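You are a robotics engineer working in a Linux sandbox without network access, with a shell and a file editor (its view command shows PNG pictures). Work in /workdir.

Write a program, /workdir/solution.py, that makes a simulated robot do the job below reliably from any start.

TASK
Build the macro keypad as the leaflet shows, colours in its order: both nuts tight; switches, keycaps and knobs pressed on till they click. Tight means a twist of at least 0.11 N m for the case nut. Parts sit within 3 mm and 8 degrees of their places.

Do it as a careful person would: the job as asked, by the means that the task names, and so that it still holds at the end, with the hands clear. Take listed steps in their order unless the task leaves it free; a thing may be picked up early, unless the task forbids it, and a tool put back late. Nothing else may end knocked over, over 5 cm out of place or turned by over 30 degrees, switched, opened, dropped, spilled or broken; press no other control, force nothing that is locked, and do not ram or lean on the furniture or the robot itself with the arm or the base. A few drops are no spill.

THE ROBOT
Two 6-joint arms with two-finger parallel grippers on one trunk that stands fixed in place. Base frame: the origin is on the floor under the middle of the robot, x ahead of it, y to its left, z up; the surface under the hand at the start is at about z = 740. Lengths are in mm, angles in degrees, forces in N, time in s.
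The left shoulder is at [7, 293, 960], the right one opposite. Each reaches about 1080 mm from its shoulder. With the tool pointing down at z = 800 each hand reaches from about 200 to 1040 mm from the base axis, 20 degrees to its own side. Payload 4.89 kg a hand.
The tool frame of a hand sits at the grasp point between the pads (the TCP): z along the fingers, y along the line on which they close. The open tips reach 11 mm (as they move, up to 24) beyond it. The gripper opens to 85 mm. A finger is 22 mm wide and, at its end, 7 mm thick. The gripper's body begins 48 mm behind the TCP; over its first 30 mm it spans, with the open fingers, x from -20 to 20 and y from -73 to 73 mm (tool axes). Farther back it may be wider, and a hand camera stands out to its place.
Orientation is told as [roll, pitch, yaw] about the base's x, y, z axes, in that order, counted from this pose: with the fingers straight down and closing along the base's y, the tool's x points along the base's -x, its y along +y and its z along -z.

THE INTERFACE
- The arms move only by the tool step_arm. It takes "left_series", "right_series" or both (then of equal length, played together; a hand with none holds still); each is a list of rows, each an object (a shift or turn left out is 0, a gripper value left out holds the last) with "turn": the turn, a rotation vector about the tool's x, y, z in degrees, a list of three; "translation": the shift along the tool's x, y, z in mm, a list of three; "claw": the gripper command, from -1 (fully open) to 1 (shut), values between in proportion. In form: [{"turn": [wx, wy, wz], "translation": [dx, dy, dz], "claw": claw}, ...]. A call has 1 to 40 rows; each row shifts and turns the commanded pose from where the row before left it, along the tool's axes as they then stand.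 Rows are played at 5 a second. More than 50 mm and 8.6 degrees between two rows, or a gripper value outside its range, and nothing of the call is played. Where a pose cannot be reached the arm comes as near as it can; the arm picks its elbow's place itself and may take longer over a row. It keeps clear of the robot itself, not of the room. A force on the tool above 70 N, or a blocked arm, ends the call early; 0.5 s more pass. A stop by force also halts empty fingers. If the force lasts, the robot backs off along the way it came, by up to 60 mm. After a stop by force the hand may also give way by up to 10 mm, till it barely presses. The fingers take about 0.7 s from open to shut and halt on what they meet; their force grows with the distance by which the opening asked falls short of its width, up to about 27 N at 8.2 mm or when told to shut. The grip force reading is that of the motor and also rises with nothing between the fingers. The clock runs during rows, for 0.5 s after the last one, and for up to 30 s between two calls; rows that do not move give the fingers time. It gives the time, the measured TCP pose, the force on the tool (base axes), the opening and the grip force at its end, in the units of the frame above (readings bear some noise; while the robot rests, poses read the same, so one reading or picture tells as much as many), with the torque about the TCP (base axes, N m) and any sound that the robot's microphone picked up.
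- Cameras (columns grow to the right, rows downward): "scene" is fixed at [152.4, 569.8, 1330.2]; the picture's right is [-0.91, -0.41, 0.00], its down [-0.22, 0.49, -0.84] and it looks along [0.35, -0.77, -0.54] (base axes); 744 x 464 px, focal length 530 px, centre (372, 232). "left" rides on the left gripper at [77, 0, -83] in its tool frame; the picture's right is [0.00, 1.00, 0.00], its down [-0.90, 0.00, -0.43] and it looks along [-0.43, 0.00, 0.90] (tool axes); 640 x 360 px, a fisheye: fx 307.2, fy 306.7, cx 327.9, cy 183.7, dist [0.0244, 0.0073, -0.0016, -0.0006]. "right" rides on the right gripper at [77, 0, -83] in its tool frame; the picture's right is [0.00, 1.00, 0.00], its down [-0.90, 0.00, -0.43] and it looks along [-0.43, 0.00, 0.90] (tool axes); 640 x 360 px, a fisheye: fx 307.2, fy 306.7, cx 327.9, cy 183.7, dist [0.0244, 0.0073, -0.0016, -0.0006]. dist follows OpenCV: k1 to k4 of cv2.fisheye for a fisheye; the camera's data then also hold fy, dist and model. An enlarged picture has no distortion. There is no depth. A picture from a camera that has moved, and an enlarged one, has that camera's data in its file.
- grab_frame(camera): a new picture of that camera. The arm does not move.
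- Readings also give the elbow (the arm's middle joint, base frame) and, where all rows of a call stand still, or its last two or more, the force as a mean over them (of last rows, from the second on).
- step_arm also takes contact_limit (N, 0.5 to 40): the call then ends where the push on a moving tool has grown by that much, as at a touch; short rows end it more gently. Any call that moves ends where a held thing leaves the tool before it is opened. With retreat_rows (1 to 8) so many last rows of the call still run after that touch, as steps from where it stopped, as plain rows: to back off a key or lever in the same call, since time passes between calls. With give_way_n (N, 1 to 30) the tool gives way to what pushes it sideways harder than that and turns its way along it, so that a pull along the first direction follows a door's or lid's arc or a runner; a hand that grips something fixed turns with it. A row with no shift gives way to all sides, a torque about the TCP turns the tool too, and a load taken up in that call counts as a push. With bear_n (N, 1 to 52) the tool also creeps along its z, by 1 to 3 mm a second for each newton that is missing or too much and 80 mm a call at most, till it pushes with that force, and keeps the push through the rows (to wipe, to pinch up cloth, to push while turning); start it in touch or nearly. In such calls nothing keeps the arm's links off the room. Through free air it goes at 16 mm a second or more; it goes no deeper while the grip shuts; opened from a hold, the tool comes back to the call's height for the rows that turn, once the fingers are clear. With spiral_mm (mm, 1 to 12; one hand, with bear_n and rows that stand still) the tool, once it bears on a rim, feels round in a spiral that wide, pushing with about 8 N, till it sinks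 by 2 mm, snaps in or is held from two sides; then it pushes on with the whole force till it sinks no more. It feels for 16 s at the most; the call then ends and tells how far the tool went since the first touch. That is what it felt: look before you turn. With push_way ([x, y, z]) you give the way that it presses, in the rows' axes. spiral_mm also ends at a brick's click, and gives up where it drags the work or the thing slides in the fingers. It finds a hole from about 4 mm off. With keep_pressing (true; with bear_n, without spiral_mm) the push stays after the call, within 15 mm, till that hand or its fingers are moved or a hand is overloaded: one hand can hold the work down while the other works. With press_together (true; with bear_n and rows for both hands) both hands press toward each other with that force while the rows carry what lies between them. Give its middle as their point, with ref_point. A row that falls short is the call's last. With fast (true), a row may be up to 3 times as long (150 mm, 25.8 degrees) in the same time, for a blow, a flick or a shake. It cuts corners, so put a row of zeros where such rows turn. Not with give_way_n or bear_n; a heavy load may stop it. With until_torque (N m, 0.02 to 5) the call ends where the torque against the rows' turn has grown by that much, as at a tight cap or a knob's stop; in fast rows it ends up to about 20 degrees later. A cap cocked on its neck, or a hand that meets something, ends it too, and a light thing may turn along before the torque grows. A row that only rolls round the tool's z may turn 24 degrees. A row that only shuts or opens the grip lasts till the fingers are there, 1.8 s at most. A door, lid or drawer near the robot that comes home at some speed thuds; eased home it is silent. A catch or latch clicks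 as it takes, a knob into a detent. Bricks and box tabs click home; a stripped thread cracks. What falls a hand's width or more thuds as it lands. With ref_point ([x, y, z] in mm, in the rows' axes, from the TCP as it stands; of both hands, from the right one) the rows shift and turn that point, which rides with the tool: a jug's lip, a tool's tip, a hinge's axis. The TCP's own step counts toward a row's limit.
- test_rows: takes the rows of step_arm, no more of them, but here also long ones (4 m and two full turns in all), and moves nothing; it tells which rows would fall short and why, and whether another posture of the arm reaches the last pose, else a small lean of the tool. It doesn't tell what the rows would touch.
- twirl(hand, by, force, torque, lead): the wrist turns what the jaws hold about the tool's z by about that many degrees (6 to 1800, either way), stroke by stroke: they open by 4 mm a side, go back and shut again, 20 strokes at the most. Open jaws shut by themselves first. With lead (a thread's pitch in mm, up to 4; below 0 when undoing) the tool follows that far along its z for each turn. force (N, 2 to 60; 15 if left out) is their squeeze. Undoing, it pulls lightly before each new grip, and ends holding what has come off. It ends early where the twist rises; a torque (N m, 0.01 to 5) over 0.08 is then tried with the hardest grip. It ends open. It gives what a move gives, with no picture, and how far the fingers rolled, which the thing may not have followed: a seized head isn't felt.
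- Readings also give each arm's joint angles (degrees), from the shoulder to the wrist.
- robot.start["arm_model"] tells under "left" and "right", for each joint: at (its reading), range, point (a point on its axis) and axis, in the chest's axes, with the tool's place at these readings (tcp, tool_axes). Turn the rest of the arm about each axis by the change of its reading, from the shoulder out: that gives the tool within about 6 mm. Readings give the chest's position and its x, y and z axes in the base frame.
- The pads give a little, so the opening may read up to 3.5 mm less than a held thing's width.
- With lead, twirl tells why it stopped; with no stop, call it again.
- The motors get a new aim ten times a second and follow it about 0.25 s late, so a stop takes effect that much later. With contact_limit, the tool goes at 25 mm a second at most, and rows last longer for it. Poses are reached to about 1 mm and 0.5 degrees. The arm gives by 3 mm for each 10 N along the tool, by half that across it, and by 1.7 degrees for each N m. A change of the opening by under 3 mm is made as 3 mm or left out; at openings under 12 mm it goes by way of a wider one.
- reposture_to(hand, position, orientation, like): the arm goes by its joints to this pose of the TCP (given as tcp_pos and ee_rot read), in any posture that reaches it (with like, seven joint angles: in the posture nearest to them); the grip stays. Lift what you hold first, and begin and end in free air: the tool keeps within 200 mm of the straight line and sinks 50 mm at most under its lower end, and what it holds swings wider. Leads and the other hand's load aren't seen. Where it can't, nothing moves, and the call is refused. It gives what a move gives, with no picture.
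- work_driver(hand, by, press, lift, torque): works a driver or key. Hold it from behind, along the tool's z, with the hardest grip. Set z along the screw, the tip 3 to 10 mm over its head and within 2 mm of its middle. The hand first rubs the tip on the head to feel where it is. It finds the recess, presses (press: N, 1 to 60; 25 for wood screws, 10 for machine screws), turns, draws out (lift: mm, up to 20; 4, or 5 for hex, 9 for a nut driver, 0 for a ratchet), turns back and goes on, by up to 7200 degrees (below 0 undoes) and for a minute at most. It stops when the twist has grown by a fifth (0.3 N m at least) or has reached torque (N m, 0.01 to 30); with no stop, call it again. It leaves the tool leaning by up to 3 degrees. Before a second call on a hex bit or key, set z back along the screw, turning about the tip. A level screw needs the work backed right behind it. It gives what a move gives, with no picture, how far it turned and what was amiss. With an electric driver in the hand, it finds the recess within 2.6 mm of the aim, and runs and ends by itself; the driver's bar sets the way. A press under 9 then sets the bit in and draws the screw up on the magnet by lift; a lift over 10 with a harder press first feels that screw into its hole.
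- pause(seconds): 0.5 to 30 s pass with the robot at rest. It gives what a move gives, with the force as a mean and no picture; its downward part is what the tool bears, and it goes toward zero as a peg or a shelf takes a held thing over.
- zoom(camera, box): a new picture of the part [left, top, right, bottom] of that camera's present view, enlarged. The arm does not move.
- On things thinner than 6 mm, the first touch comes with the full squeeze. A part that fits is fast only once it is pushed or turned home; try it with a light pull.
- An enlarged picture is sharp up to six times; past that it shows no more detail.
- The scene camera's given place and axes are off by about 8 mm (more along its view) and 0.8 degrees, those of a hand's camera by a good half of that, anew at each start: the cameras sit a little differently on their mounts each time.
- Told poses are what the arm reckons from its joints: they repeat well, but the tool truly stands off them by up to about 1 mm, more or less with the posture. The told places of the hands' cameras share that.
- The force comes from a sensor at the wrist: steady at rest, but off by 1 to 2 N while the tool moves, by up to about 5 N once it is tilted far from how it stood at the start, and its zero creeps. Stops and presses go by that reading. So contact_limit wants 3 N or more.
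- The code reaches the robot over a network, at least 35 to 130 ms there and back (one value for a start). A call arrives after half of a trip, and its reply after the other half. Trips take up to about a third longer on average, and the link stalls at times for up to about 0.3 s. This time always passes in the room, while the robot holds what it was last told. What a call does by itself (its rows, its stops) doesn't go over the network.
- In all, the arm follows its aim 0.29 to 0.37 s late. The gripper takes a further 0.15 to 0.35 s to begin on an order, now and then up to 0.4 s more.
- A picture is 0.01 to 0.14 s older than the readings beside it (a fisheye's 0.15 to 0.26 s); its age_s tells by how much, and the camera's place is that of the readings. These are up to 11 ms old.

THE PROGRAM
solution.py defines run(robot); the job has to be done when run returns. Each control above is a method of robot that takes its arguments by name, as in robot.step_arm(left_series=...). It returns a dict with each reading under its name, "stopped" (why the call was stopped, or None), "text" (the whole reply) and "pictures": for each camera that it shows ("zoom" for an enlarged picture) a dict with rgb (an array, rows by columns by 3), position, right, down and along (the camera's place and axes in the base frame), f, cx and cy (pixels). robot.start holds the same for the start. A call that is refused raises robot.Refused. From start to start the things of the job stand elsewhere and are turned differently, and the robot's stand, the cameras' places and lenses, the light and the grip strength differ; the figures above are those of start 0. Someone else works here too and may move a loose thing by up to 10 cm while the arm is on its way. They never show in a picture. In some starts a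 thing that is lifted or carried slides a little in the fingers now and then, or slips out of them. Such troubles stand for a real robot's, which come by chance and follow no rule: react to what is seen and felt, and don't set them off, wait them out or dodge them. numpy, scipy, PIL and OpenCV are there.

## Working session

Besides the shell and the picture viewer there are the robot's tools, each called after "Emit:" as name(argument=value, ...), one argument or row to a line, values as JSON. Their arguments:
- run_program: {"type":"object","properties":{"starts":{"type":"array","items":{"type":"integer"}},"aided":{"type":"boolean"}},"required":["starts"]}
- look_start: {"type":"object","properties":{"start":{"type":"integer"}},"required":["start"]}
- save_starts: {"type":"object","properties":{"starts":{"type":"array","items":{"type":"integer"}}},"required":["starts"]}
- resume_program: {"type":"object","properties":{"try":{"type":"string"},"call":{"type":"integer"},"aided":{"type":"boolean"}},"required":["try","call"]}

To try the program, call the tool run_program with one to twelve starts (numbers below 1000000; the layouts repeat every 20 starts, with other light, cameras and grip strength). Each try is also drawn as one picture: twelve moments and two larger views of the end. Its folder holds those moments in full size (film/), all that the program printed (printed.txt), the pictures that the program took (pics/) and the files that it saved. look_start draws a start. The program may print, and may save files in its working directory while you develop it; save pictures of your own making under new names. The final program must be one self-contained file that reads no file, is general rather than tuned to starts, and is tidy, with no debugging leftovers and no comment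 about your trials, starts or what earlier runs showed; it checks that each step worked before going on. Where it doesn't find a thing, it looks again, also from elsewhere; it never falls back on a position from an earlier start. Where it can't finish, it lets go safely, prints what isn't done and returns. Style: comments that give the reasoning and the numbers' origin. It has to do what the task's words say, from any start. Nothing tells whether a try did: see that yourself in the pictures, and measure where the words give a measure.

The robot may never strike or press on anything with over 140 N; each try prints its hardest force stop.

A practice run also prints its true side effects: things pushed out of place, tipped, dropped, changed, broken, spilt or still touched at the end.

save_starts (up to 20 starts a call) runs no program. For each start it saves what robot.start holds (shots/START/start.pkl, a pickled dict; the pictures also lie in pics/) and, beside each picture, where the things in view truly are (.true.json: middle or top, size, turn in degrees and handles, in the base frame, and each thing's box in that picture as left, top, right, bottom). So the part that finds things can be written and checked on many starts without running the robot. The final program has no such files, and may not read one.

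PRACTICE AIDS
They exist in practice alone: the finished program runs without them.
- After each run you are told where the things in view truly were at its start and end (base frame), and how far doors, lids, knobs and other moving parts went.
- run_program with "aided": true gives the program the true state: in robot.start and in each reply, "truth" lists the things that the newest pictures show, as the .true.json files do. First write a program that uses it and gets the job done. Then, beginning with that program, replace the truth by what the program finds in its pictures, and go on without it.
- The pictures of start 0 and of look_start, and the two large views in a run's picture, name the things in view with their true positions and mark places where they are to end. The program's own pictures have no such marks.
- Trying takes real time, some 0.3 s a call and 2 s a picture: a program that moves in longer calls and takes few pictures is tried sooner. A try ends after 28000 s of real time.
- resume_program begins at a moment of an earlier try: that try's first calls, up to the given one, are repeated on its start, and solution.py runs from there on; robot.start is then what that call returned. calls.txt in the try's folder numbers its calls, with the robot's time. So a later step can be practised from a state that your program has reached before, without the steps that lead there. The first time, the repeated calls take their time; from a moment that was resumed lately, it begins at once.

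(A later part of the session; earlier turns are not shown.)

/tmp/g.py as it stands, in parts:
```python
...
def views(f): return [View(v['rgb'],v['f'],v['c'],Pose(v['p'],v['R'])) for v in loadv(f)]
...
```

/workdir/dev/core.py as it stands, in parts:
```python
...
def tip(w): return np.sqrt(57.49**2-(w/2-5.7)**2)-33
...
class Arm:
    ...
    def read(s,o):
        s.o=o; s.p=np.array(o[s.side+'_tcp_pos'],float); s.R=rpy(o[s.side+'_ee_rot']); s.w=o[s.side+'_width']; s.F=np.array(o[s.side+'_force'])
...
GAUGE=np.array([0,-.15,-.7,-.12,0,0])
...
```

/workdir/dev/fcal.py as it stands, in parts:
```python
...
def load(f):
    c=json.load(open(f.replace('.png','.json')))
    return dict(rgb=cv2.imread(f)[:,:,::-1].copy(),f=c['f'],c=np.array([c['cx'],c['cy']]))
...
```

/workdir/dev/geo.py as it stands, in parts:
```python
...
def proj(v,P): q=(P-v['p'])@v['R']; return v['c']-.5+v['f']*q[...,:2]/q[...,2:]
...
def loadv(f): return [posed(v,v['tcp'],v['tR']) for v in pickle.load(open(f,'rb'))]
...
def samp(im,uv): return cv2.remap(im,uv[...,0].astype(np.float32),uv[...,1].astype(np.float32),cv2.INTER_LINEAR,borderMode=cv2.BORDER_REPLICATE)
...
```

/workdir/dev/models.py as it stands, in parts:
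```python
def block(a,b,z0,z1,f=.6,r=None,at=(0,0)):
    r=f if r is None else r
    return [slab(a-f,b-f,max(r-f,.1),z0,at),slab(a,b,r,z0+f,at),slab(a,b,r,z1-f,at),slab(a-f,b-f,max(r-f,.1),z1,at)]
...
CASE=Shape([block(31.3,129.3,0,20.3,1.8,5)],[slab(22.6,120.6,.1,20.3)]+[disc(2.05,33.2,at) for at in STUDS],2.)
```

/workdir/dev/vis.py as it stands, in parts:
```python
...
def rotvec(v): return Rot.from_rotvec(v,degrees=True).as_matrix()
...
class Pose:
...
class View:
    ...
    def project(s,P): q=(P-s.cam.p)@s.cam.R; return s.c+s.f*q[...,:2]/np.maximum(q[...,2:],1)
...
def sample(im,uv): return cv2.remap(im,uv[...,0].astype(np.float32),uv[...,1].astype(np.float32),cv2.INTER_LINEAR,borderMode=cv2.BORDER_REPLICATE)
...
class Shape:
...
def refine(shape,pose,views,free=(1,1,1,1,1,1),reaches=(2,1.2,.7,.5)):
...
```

View /tmp/m.png

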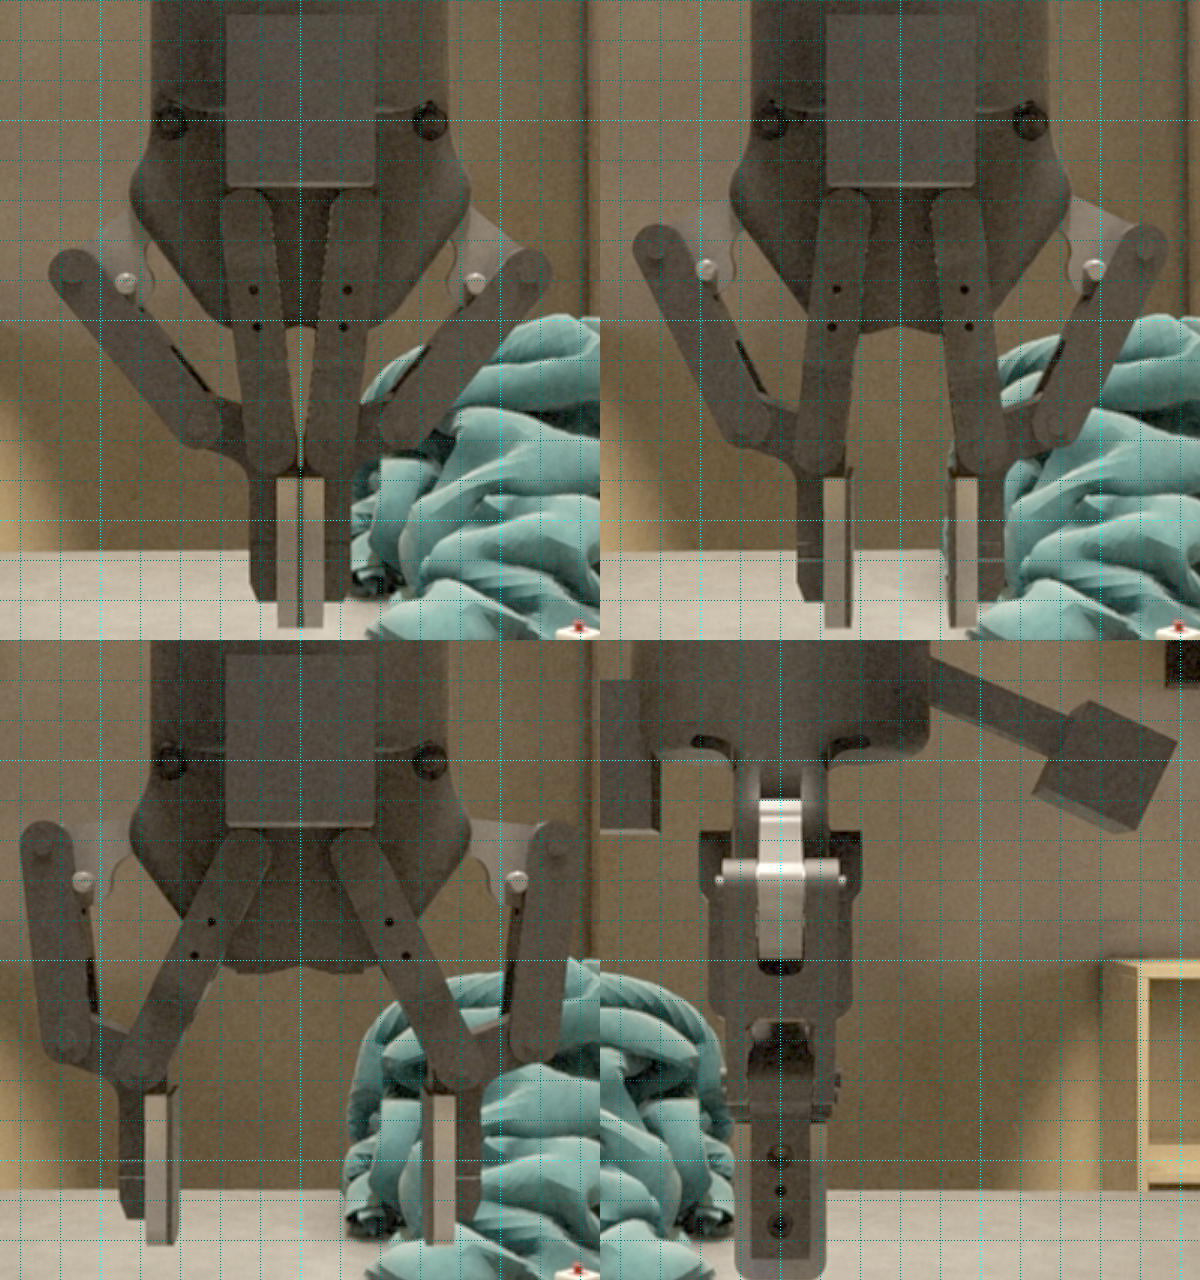

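```bash
cd /workdir; python3 - <<'E'
import sys; sys.path.insert(0,'dev')
from geo import *
v=loadv('runs/018_start3/views.pkl')[3]; s=2.5
a,z=np.meshgrid(np.arange(-120*s,120*s)/s,np.arange(-170*s,30*s)/s)
im=(255*(samp(v['rgb'],proj(v,np.stack([a,0*a,z],-1)@v['LR'].T+v['Lp']))/255.)**.55).astype(np.uint8)
for q in range(-170,120,10):
    x=int((q+120)*s); y=int((q+170)*s); c=(0,255,255) if q%50==0 else (0,120,120)
    if 0<=x<600: im[::3,x]=c
    if 0<=y<500: im[y,::3]=c
cv2.imwrite('/tmp/m.png',im[:,:,::-1])
E
cat > dev/sv.py <<'E'
import sys,json,glob,pickle; sys.path.insert(0,'dev')
from vis import *
G,X=pickle.load(open('data/fcal.pkl','rb')); GAUGE=np.array([0,-.15,-.7,-.12,0,0])
CASES=[(560,-100),(560,0),(560,-100),(710,-50),(610,50),(610,50),(560,-50),(660,50),(610,0),(660,-150),(660,0),(710,0),(710,-50),(560,0),(610,-100),(560,0),(710,-150),(560,-150),(710,-100),(560,50)]
def svload(s,n):
    c=json.load(open(f'data/sv{s}/{n:02d}.json')); h=[0,1,0,0,1,1,0,0,1,1,0,1,0,1,0,1][n]; x=X[2*s+h]+GAUGE
    U,_,Vt=np.linalg.svd(np.array([c['right'],c['down'],c['along']]).T); R=U@Vt
    return cv2.imread(f'data/sv{s}/{n:02d}.png')[:,:,::-1].copy(),c['f'],(c['cx'],c['cy']),np.array(c['position'])+R@x[:3],R@rotvec(x[3:])
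def truth(s):
    T={}
    for f in glob.glob(f'shots/{s}/pics/*.true.json'):
        d=json.load(open(f)); d=d if isinstance(d,list) else d.get('things',d)
        for t in d: T[(t['name'],tuple(t['centre']))]=t
    return list(T.values())
E
python3 - <<'E'
import sys; sys.path.insert(0,'/workdir/dev')
from sv import *
for s in range(20):
    T={t['name']:t for t in truth(s)}; C=np.array(CASES[s])
    print(s,*[(n[:3],*(np.array(T[n]['centre'][:2])-C).astype(int).tolist(),int(T[n]['centre'][2]),int(T[n]['yaw']),T[n]['tilt']) if n in T else None for n in('switch plate','circuit board','brass weight','battery pack')])
E
```

```text
0 ('swi', 155, -22, 752, -83, 0) ('cir', 83, 24, 769, 83, 0) ('bra', 105, 150, 753, -179, 0) ('bat', 66, 284, 753, 60, 0)
1 ('swi', 169, 3, 752, -90, 0) ('cir', 116, 210, 769, 96, 0) ('bra', 86, 117, 753, -56, 0) ('bat', 137, 309, 753, -45, 0)
2 ('swi', 169, 3, 752, -90, 0) ('cir', 71, -10, 769, -88, 0) ('bra', 95, 201, 753, 74, 0) ('bat', 118, 297, 753, 86, 0)
3 ('swi', 169, 3, 752, -90, 0) ('cir', 91, 3, 769, -90, 0) ('bra', 75, 40, 753, 176, 0) ('bat', 160, 277, 753, -111, 0)
4 ('swi', 169, 3, 752, -90, 0) ('cir', 143, 21, 766, -82, 11) ('bra', 45, 179, 753, 68, 0) ('bat', 172, 299, 753, 61, 0)
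5 ('swi', 170, 31, 752, -86, 0) ('cir', 125, 114, 768, -83, 2) ('bra', 154, 227, 753, -154, 0) ('bat', 150, 343, 750, 91, 15)
6 ('swi', 169, 3, 752, -90, 0) ('cir', 106, 164, 769, -107, 0) ('bra', 88, 22, 753, 155, 0) ('bat', 118, 237, 753, -175, 0)
7 ('swi', 169, 3, 752, -90, 0) ('cir', 138, 35, 768, -92, 2) ('bra', 109, 11, 753, 109, 0) ('bat', 32, 300, 753, -25, 0)
8 ('swi', 169, 3, 752, -90, 0) ('cir', 180, 40, 767, 91, 0) ('bra', 100, -30, 753, -14, 0) ('bat', 183, 257, 753, 46, 0)
9 ('swi', 169, 3, 752, -90, 0) ('cir', 133, 165, 769, 77, 0) ('bra', 75, 31, 753, 113, 0) ('bat', 186, 251, 753, 71, 0)
10 ('swi', 176, 86, 752, 97, 0) ('cir', 133, 54, 768, -72, 3) ('bra', 88, 228, 753, -85, 0) ('bat', 174, 327, 753, -31, 0)
11 ('swi', 169, 3, 752, -90, 0) ('cir', 138, 192, 767, -96, 8) ('bra', 94, 191, 753, -9, 0) ('bat', 74, 320, 753, 180, 0)
12 ('swi', 169, 3, 752, -90, 0) ('cir', 131, 53, 768, -89, 3) ('bra', 94, 202, 753, -49, 0) ('bat', 75, 289, 753, 142, 0)
13 ('swi', 169, 3, 752, -90, 0) ('cir', 112, -3, 768, -74, 1) ('bra', 107, 151, 753, -114, 0) ('bat', 153, 339, 751, -177, 23)
14 ('swi', 169, 3, 752, -90, 0) ('cir', 144, -2, 768, -71, 1) ('bra', 104, 184, 753, -140, 0) ('bat', 165, 328, 753, -48, 0)
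15 ('swi', 165, -27, 752, -103, 0) ('cir', 93, 99, 769, 90, 0) ('bra', 78, 208, 753, 92, 0) ('bat', 189, 288, 753, 40, 0)
16 ('swi', 169, 3, 752, -90, 0) ('cir', 91, 215, 769, -90, 0) ('bra', 85, 171, 753, 179, 0) None
17 ('swi', 180, -50, 752, -87, 0) ('cir', 109, 177, 766, -74, 7) None ('bat', 122, 303, 753, -70, 0)
18 ('swi', 169, 3, 752, -90, 0) ('cir', 149, 142, 769, 68, 0) ('bra', 152, 190, 753, -35, 0) ('bat', 110, 314, 753, -174, 0)
19 ('swi', 169, 3, 752, -90, 0) ('cir', 91, 3, 769, -90, 0) ('bra', 84, -35, 753, 175, 0) ('bat', 115, 253, 753, -31, 0)
```

View /tmp/m.png

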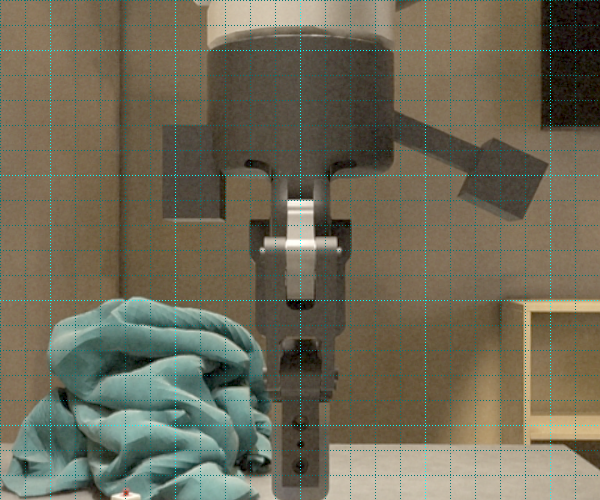

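```bash
cd /workdir
cat > /tmp/g.py <<'E'
import sys; sys.path.insert(0,'dev')
from sv import *
def ortho(s,n,z=752,k=1.6):
    rgb,f,c,p,R=svload(s,n); v=View(rgb,f,c,Pose(p,R)); C=CASES[s]
    Y,X_=np.meshgrid(C[1]+560-np.arange(700)*k,C[0]+420-np.arange(500)*k)
    uv=v.project(np.stack([X_,Y,0*Y+z],-1)).astype(np.float32)
    return cv2.remap(rgb,uv[...,0],uv[...,1],cv2.INTER_LINEAR)
s=int(sys.argv[1])
O=[ortho(s,n) for n in range(10)]
def first(L): 
    o=L[0].copy()
    for a in L[1:]: m=o.max(2)==0; o[m]=a[m]
    return o
cv2.imwrite('/tmp/m.png',np.vstack([np.hstack(O[:2]),np.hstack([first(O[2:6]),first(O[6:])])])[:,:,::-1])
E
python3 /tmp/g.py 13
```

```text
(no output)
```

View /tmp/m.png

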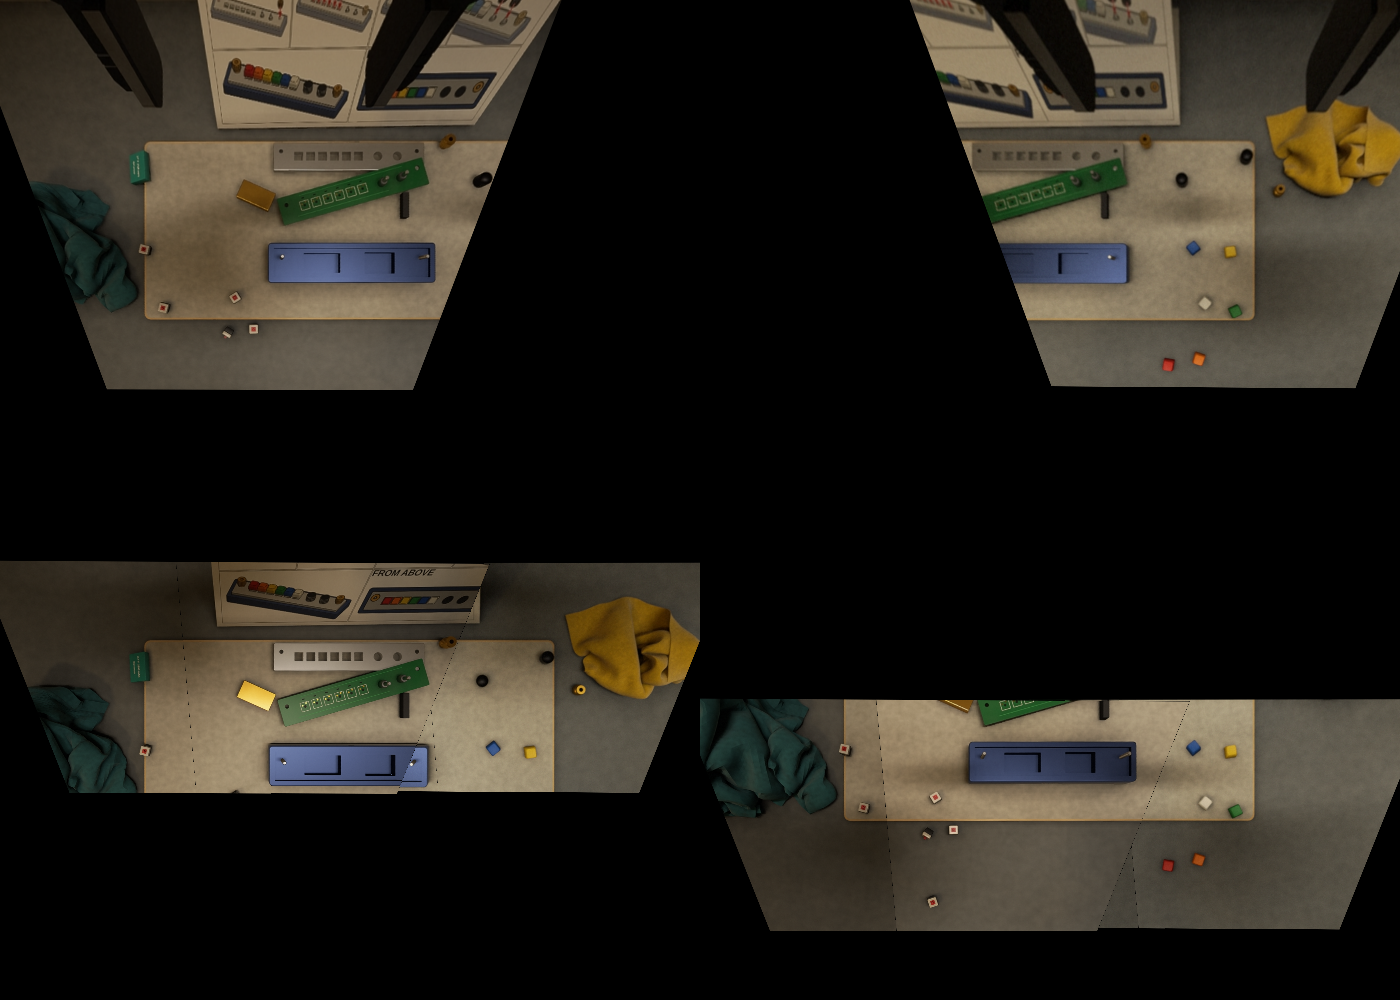

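```bash
cd /workdir; cat > /tmp/g.py <<'E'
import sys; sys.path.insert(0,'dev')
from sv import *
from scipy.optimize import minimize
exec(open('dev/models.py').read())
np.set_printoptions(suppress=True,precision=1,linewidth=150)
def V(s,n): rgb,f,c,p,R=svload(s,n); return View(rgb,f,c,Pose(p,R))
for s in (13,3,10):
    Vs=[V(s,n) for n in range(10)]; C=CASES[s]
    case,q=refine(CASE,Pose([C[0],C[1],748.2]),Vs,(1,1,0,0,0,1),(6,3,1.5,1,.7))
    best=max(((refine(Shape([block(a,b,0,8,.5,8)],step=5),Pose([case.p[0]+53,case.p[1],740.2]),Vs,(1,1,0,0,0,1),(8,4,2,1)),a,b) for a in (142,143,144,145) for b in (326,327,328,329,330)),key=lambda t:t[0][1])
    print(s,case,q,best[0][0].p-case.p,best)
s=13; Vs=[V(s,n) for n in range(10)]; C=CASES[s]
def rect(v,x0,lean,k=.7):
    Y,H=np.meshgrid(C[1]+240-np.arange(680)*k,310-np.arange(460)*k); a=np.radians(lean)
    return sample(v.rgb,v.project(np.stack([x0+H*np.sin(a),Y,740+H*np.cos(a)],-1)))
def cost(q):
    A=[cv2.GaussianBlur(rect(Vs[n],*q).mean(2).astype(np.float32),(0,0),1.5)[330:430,150:500] for n in (0,3,4)]; A=[a-cv2.GaussianBlur(a,(0,0),8) for a in A]; A=[a/a.std() for a in A]
    return -np.mean(A[0]*A[1]+A[0]*A[2]+A[1]*A[2])
r=min((minimize(cost,[C[0]+217,l],method='Nelder-Mead',options=dict(xatol=.1,initial_simplex=[[C[0]+217,l],[C[0]+220,l],[C[0]+217,l+4]])) for l in (15,25,35,45)),key=lambda r:r.fun); print(r.x,r.fun)
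S=pickle.load(open('shots/13/start.pkl','rb'))['pictures']['scene']; sv=View(S['rgb'],S['f'],(S['cx'],S['cy']),Pose(S['position'],np.array([S['right'],S['down'],S['along']]).T))
im=np.vstack([np.hstack([rect(Vs[0],*r.x),rect(Vs[4],*r.x)]),np.hstack([rect(sv,*r.x),rect(Vs[3],*r.x)])])
cv2.imwrite('/tmp/m.png',(255*(im[:,:,::-1]/255.)**.7).astype(np.uint8))
E
python3 /tmp/g.py
```

```text
13 [558.8   1.7 748.2] [ 0. -0.  0.] 0.174317350394725 [54.4 -1.2 -8. ] (([613.1   0.5 740.2] [-0.  0. -0.], 0.3238018656509025), 145, 328)
3 [708.5 -49.6 748.2] [0.2 0.  0. ] 0.28905869504912657 [54.8  3.9 -8. ] (([763.3 -45.7 740.2] [ 0.2 -0.  -0. ], 0.39112601390658985), 144, 330)
10 [657.1   3.2 748.2] [-0.  0.  0.] 0.26643291347646414 [54.5  0.4 -8. ] (([711.7   3.6 740.2] [ 0. -0. -0.], 0.36349693533281446), 144, 330)
[772.2  45.9] -1.0995677709579468
```

View /tmp/m.png

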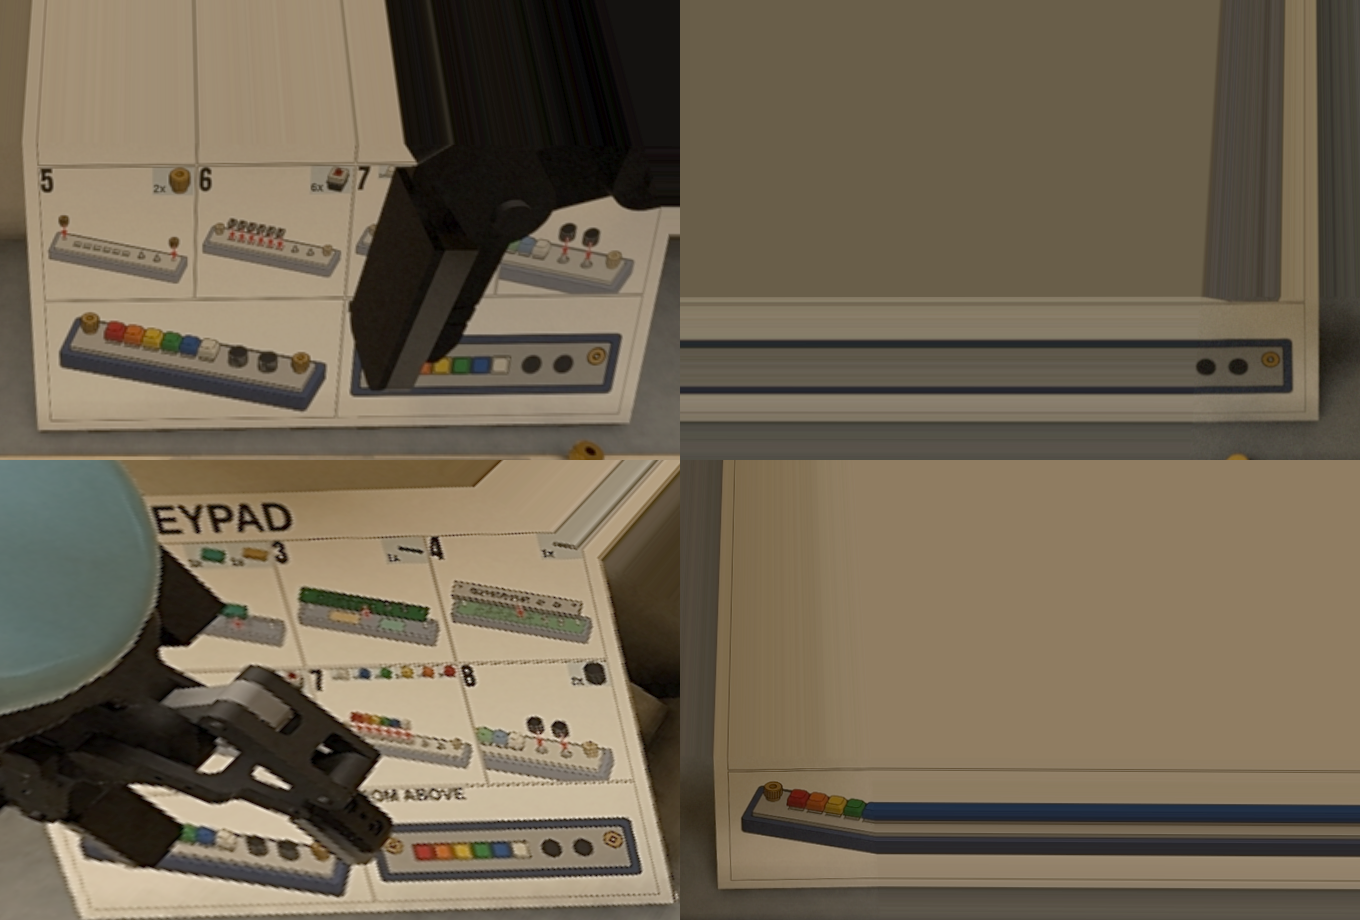

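```bash
cd /workdir; ls; ls dev runs data | head -100
```

```text
data
dev
pics
runs
shots
solution.py
start0
data:
fcal.pkl
sv0
sv1
sv10
sv11
sv12
sv13
sv14
sv15
sv16
sv17
sv18
sv19
sv2
sv3
sv4
sv5
sv6
sv7
sv8
sv9

dev:
base.py
base2.py
cal0.py
cal1.py
core.py
dims.py
exp.py
fcal.py
fcal2.py
geo.py
mk.sh
models.py
mont.py
sv.py
vis.py

runs:
002_start0
003_start0
004_start0
004_start3
007_start9
008_start17
009_start0
009_start1
009_start2
009_start3
009_start4
009_start5
009_start6
009_start7
009_start8
009_start9
010_start10
010_start11
010_start12
010_start13
010_start14
010_start15
010_start16
010_start18
010_start19
011_start3
012_start3
013_start3
014_start3
015_start3
016_start3
017_start3
018_start3
```

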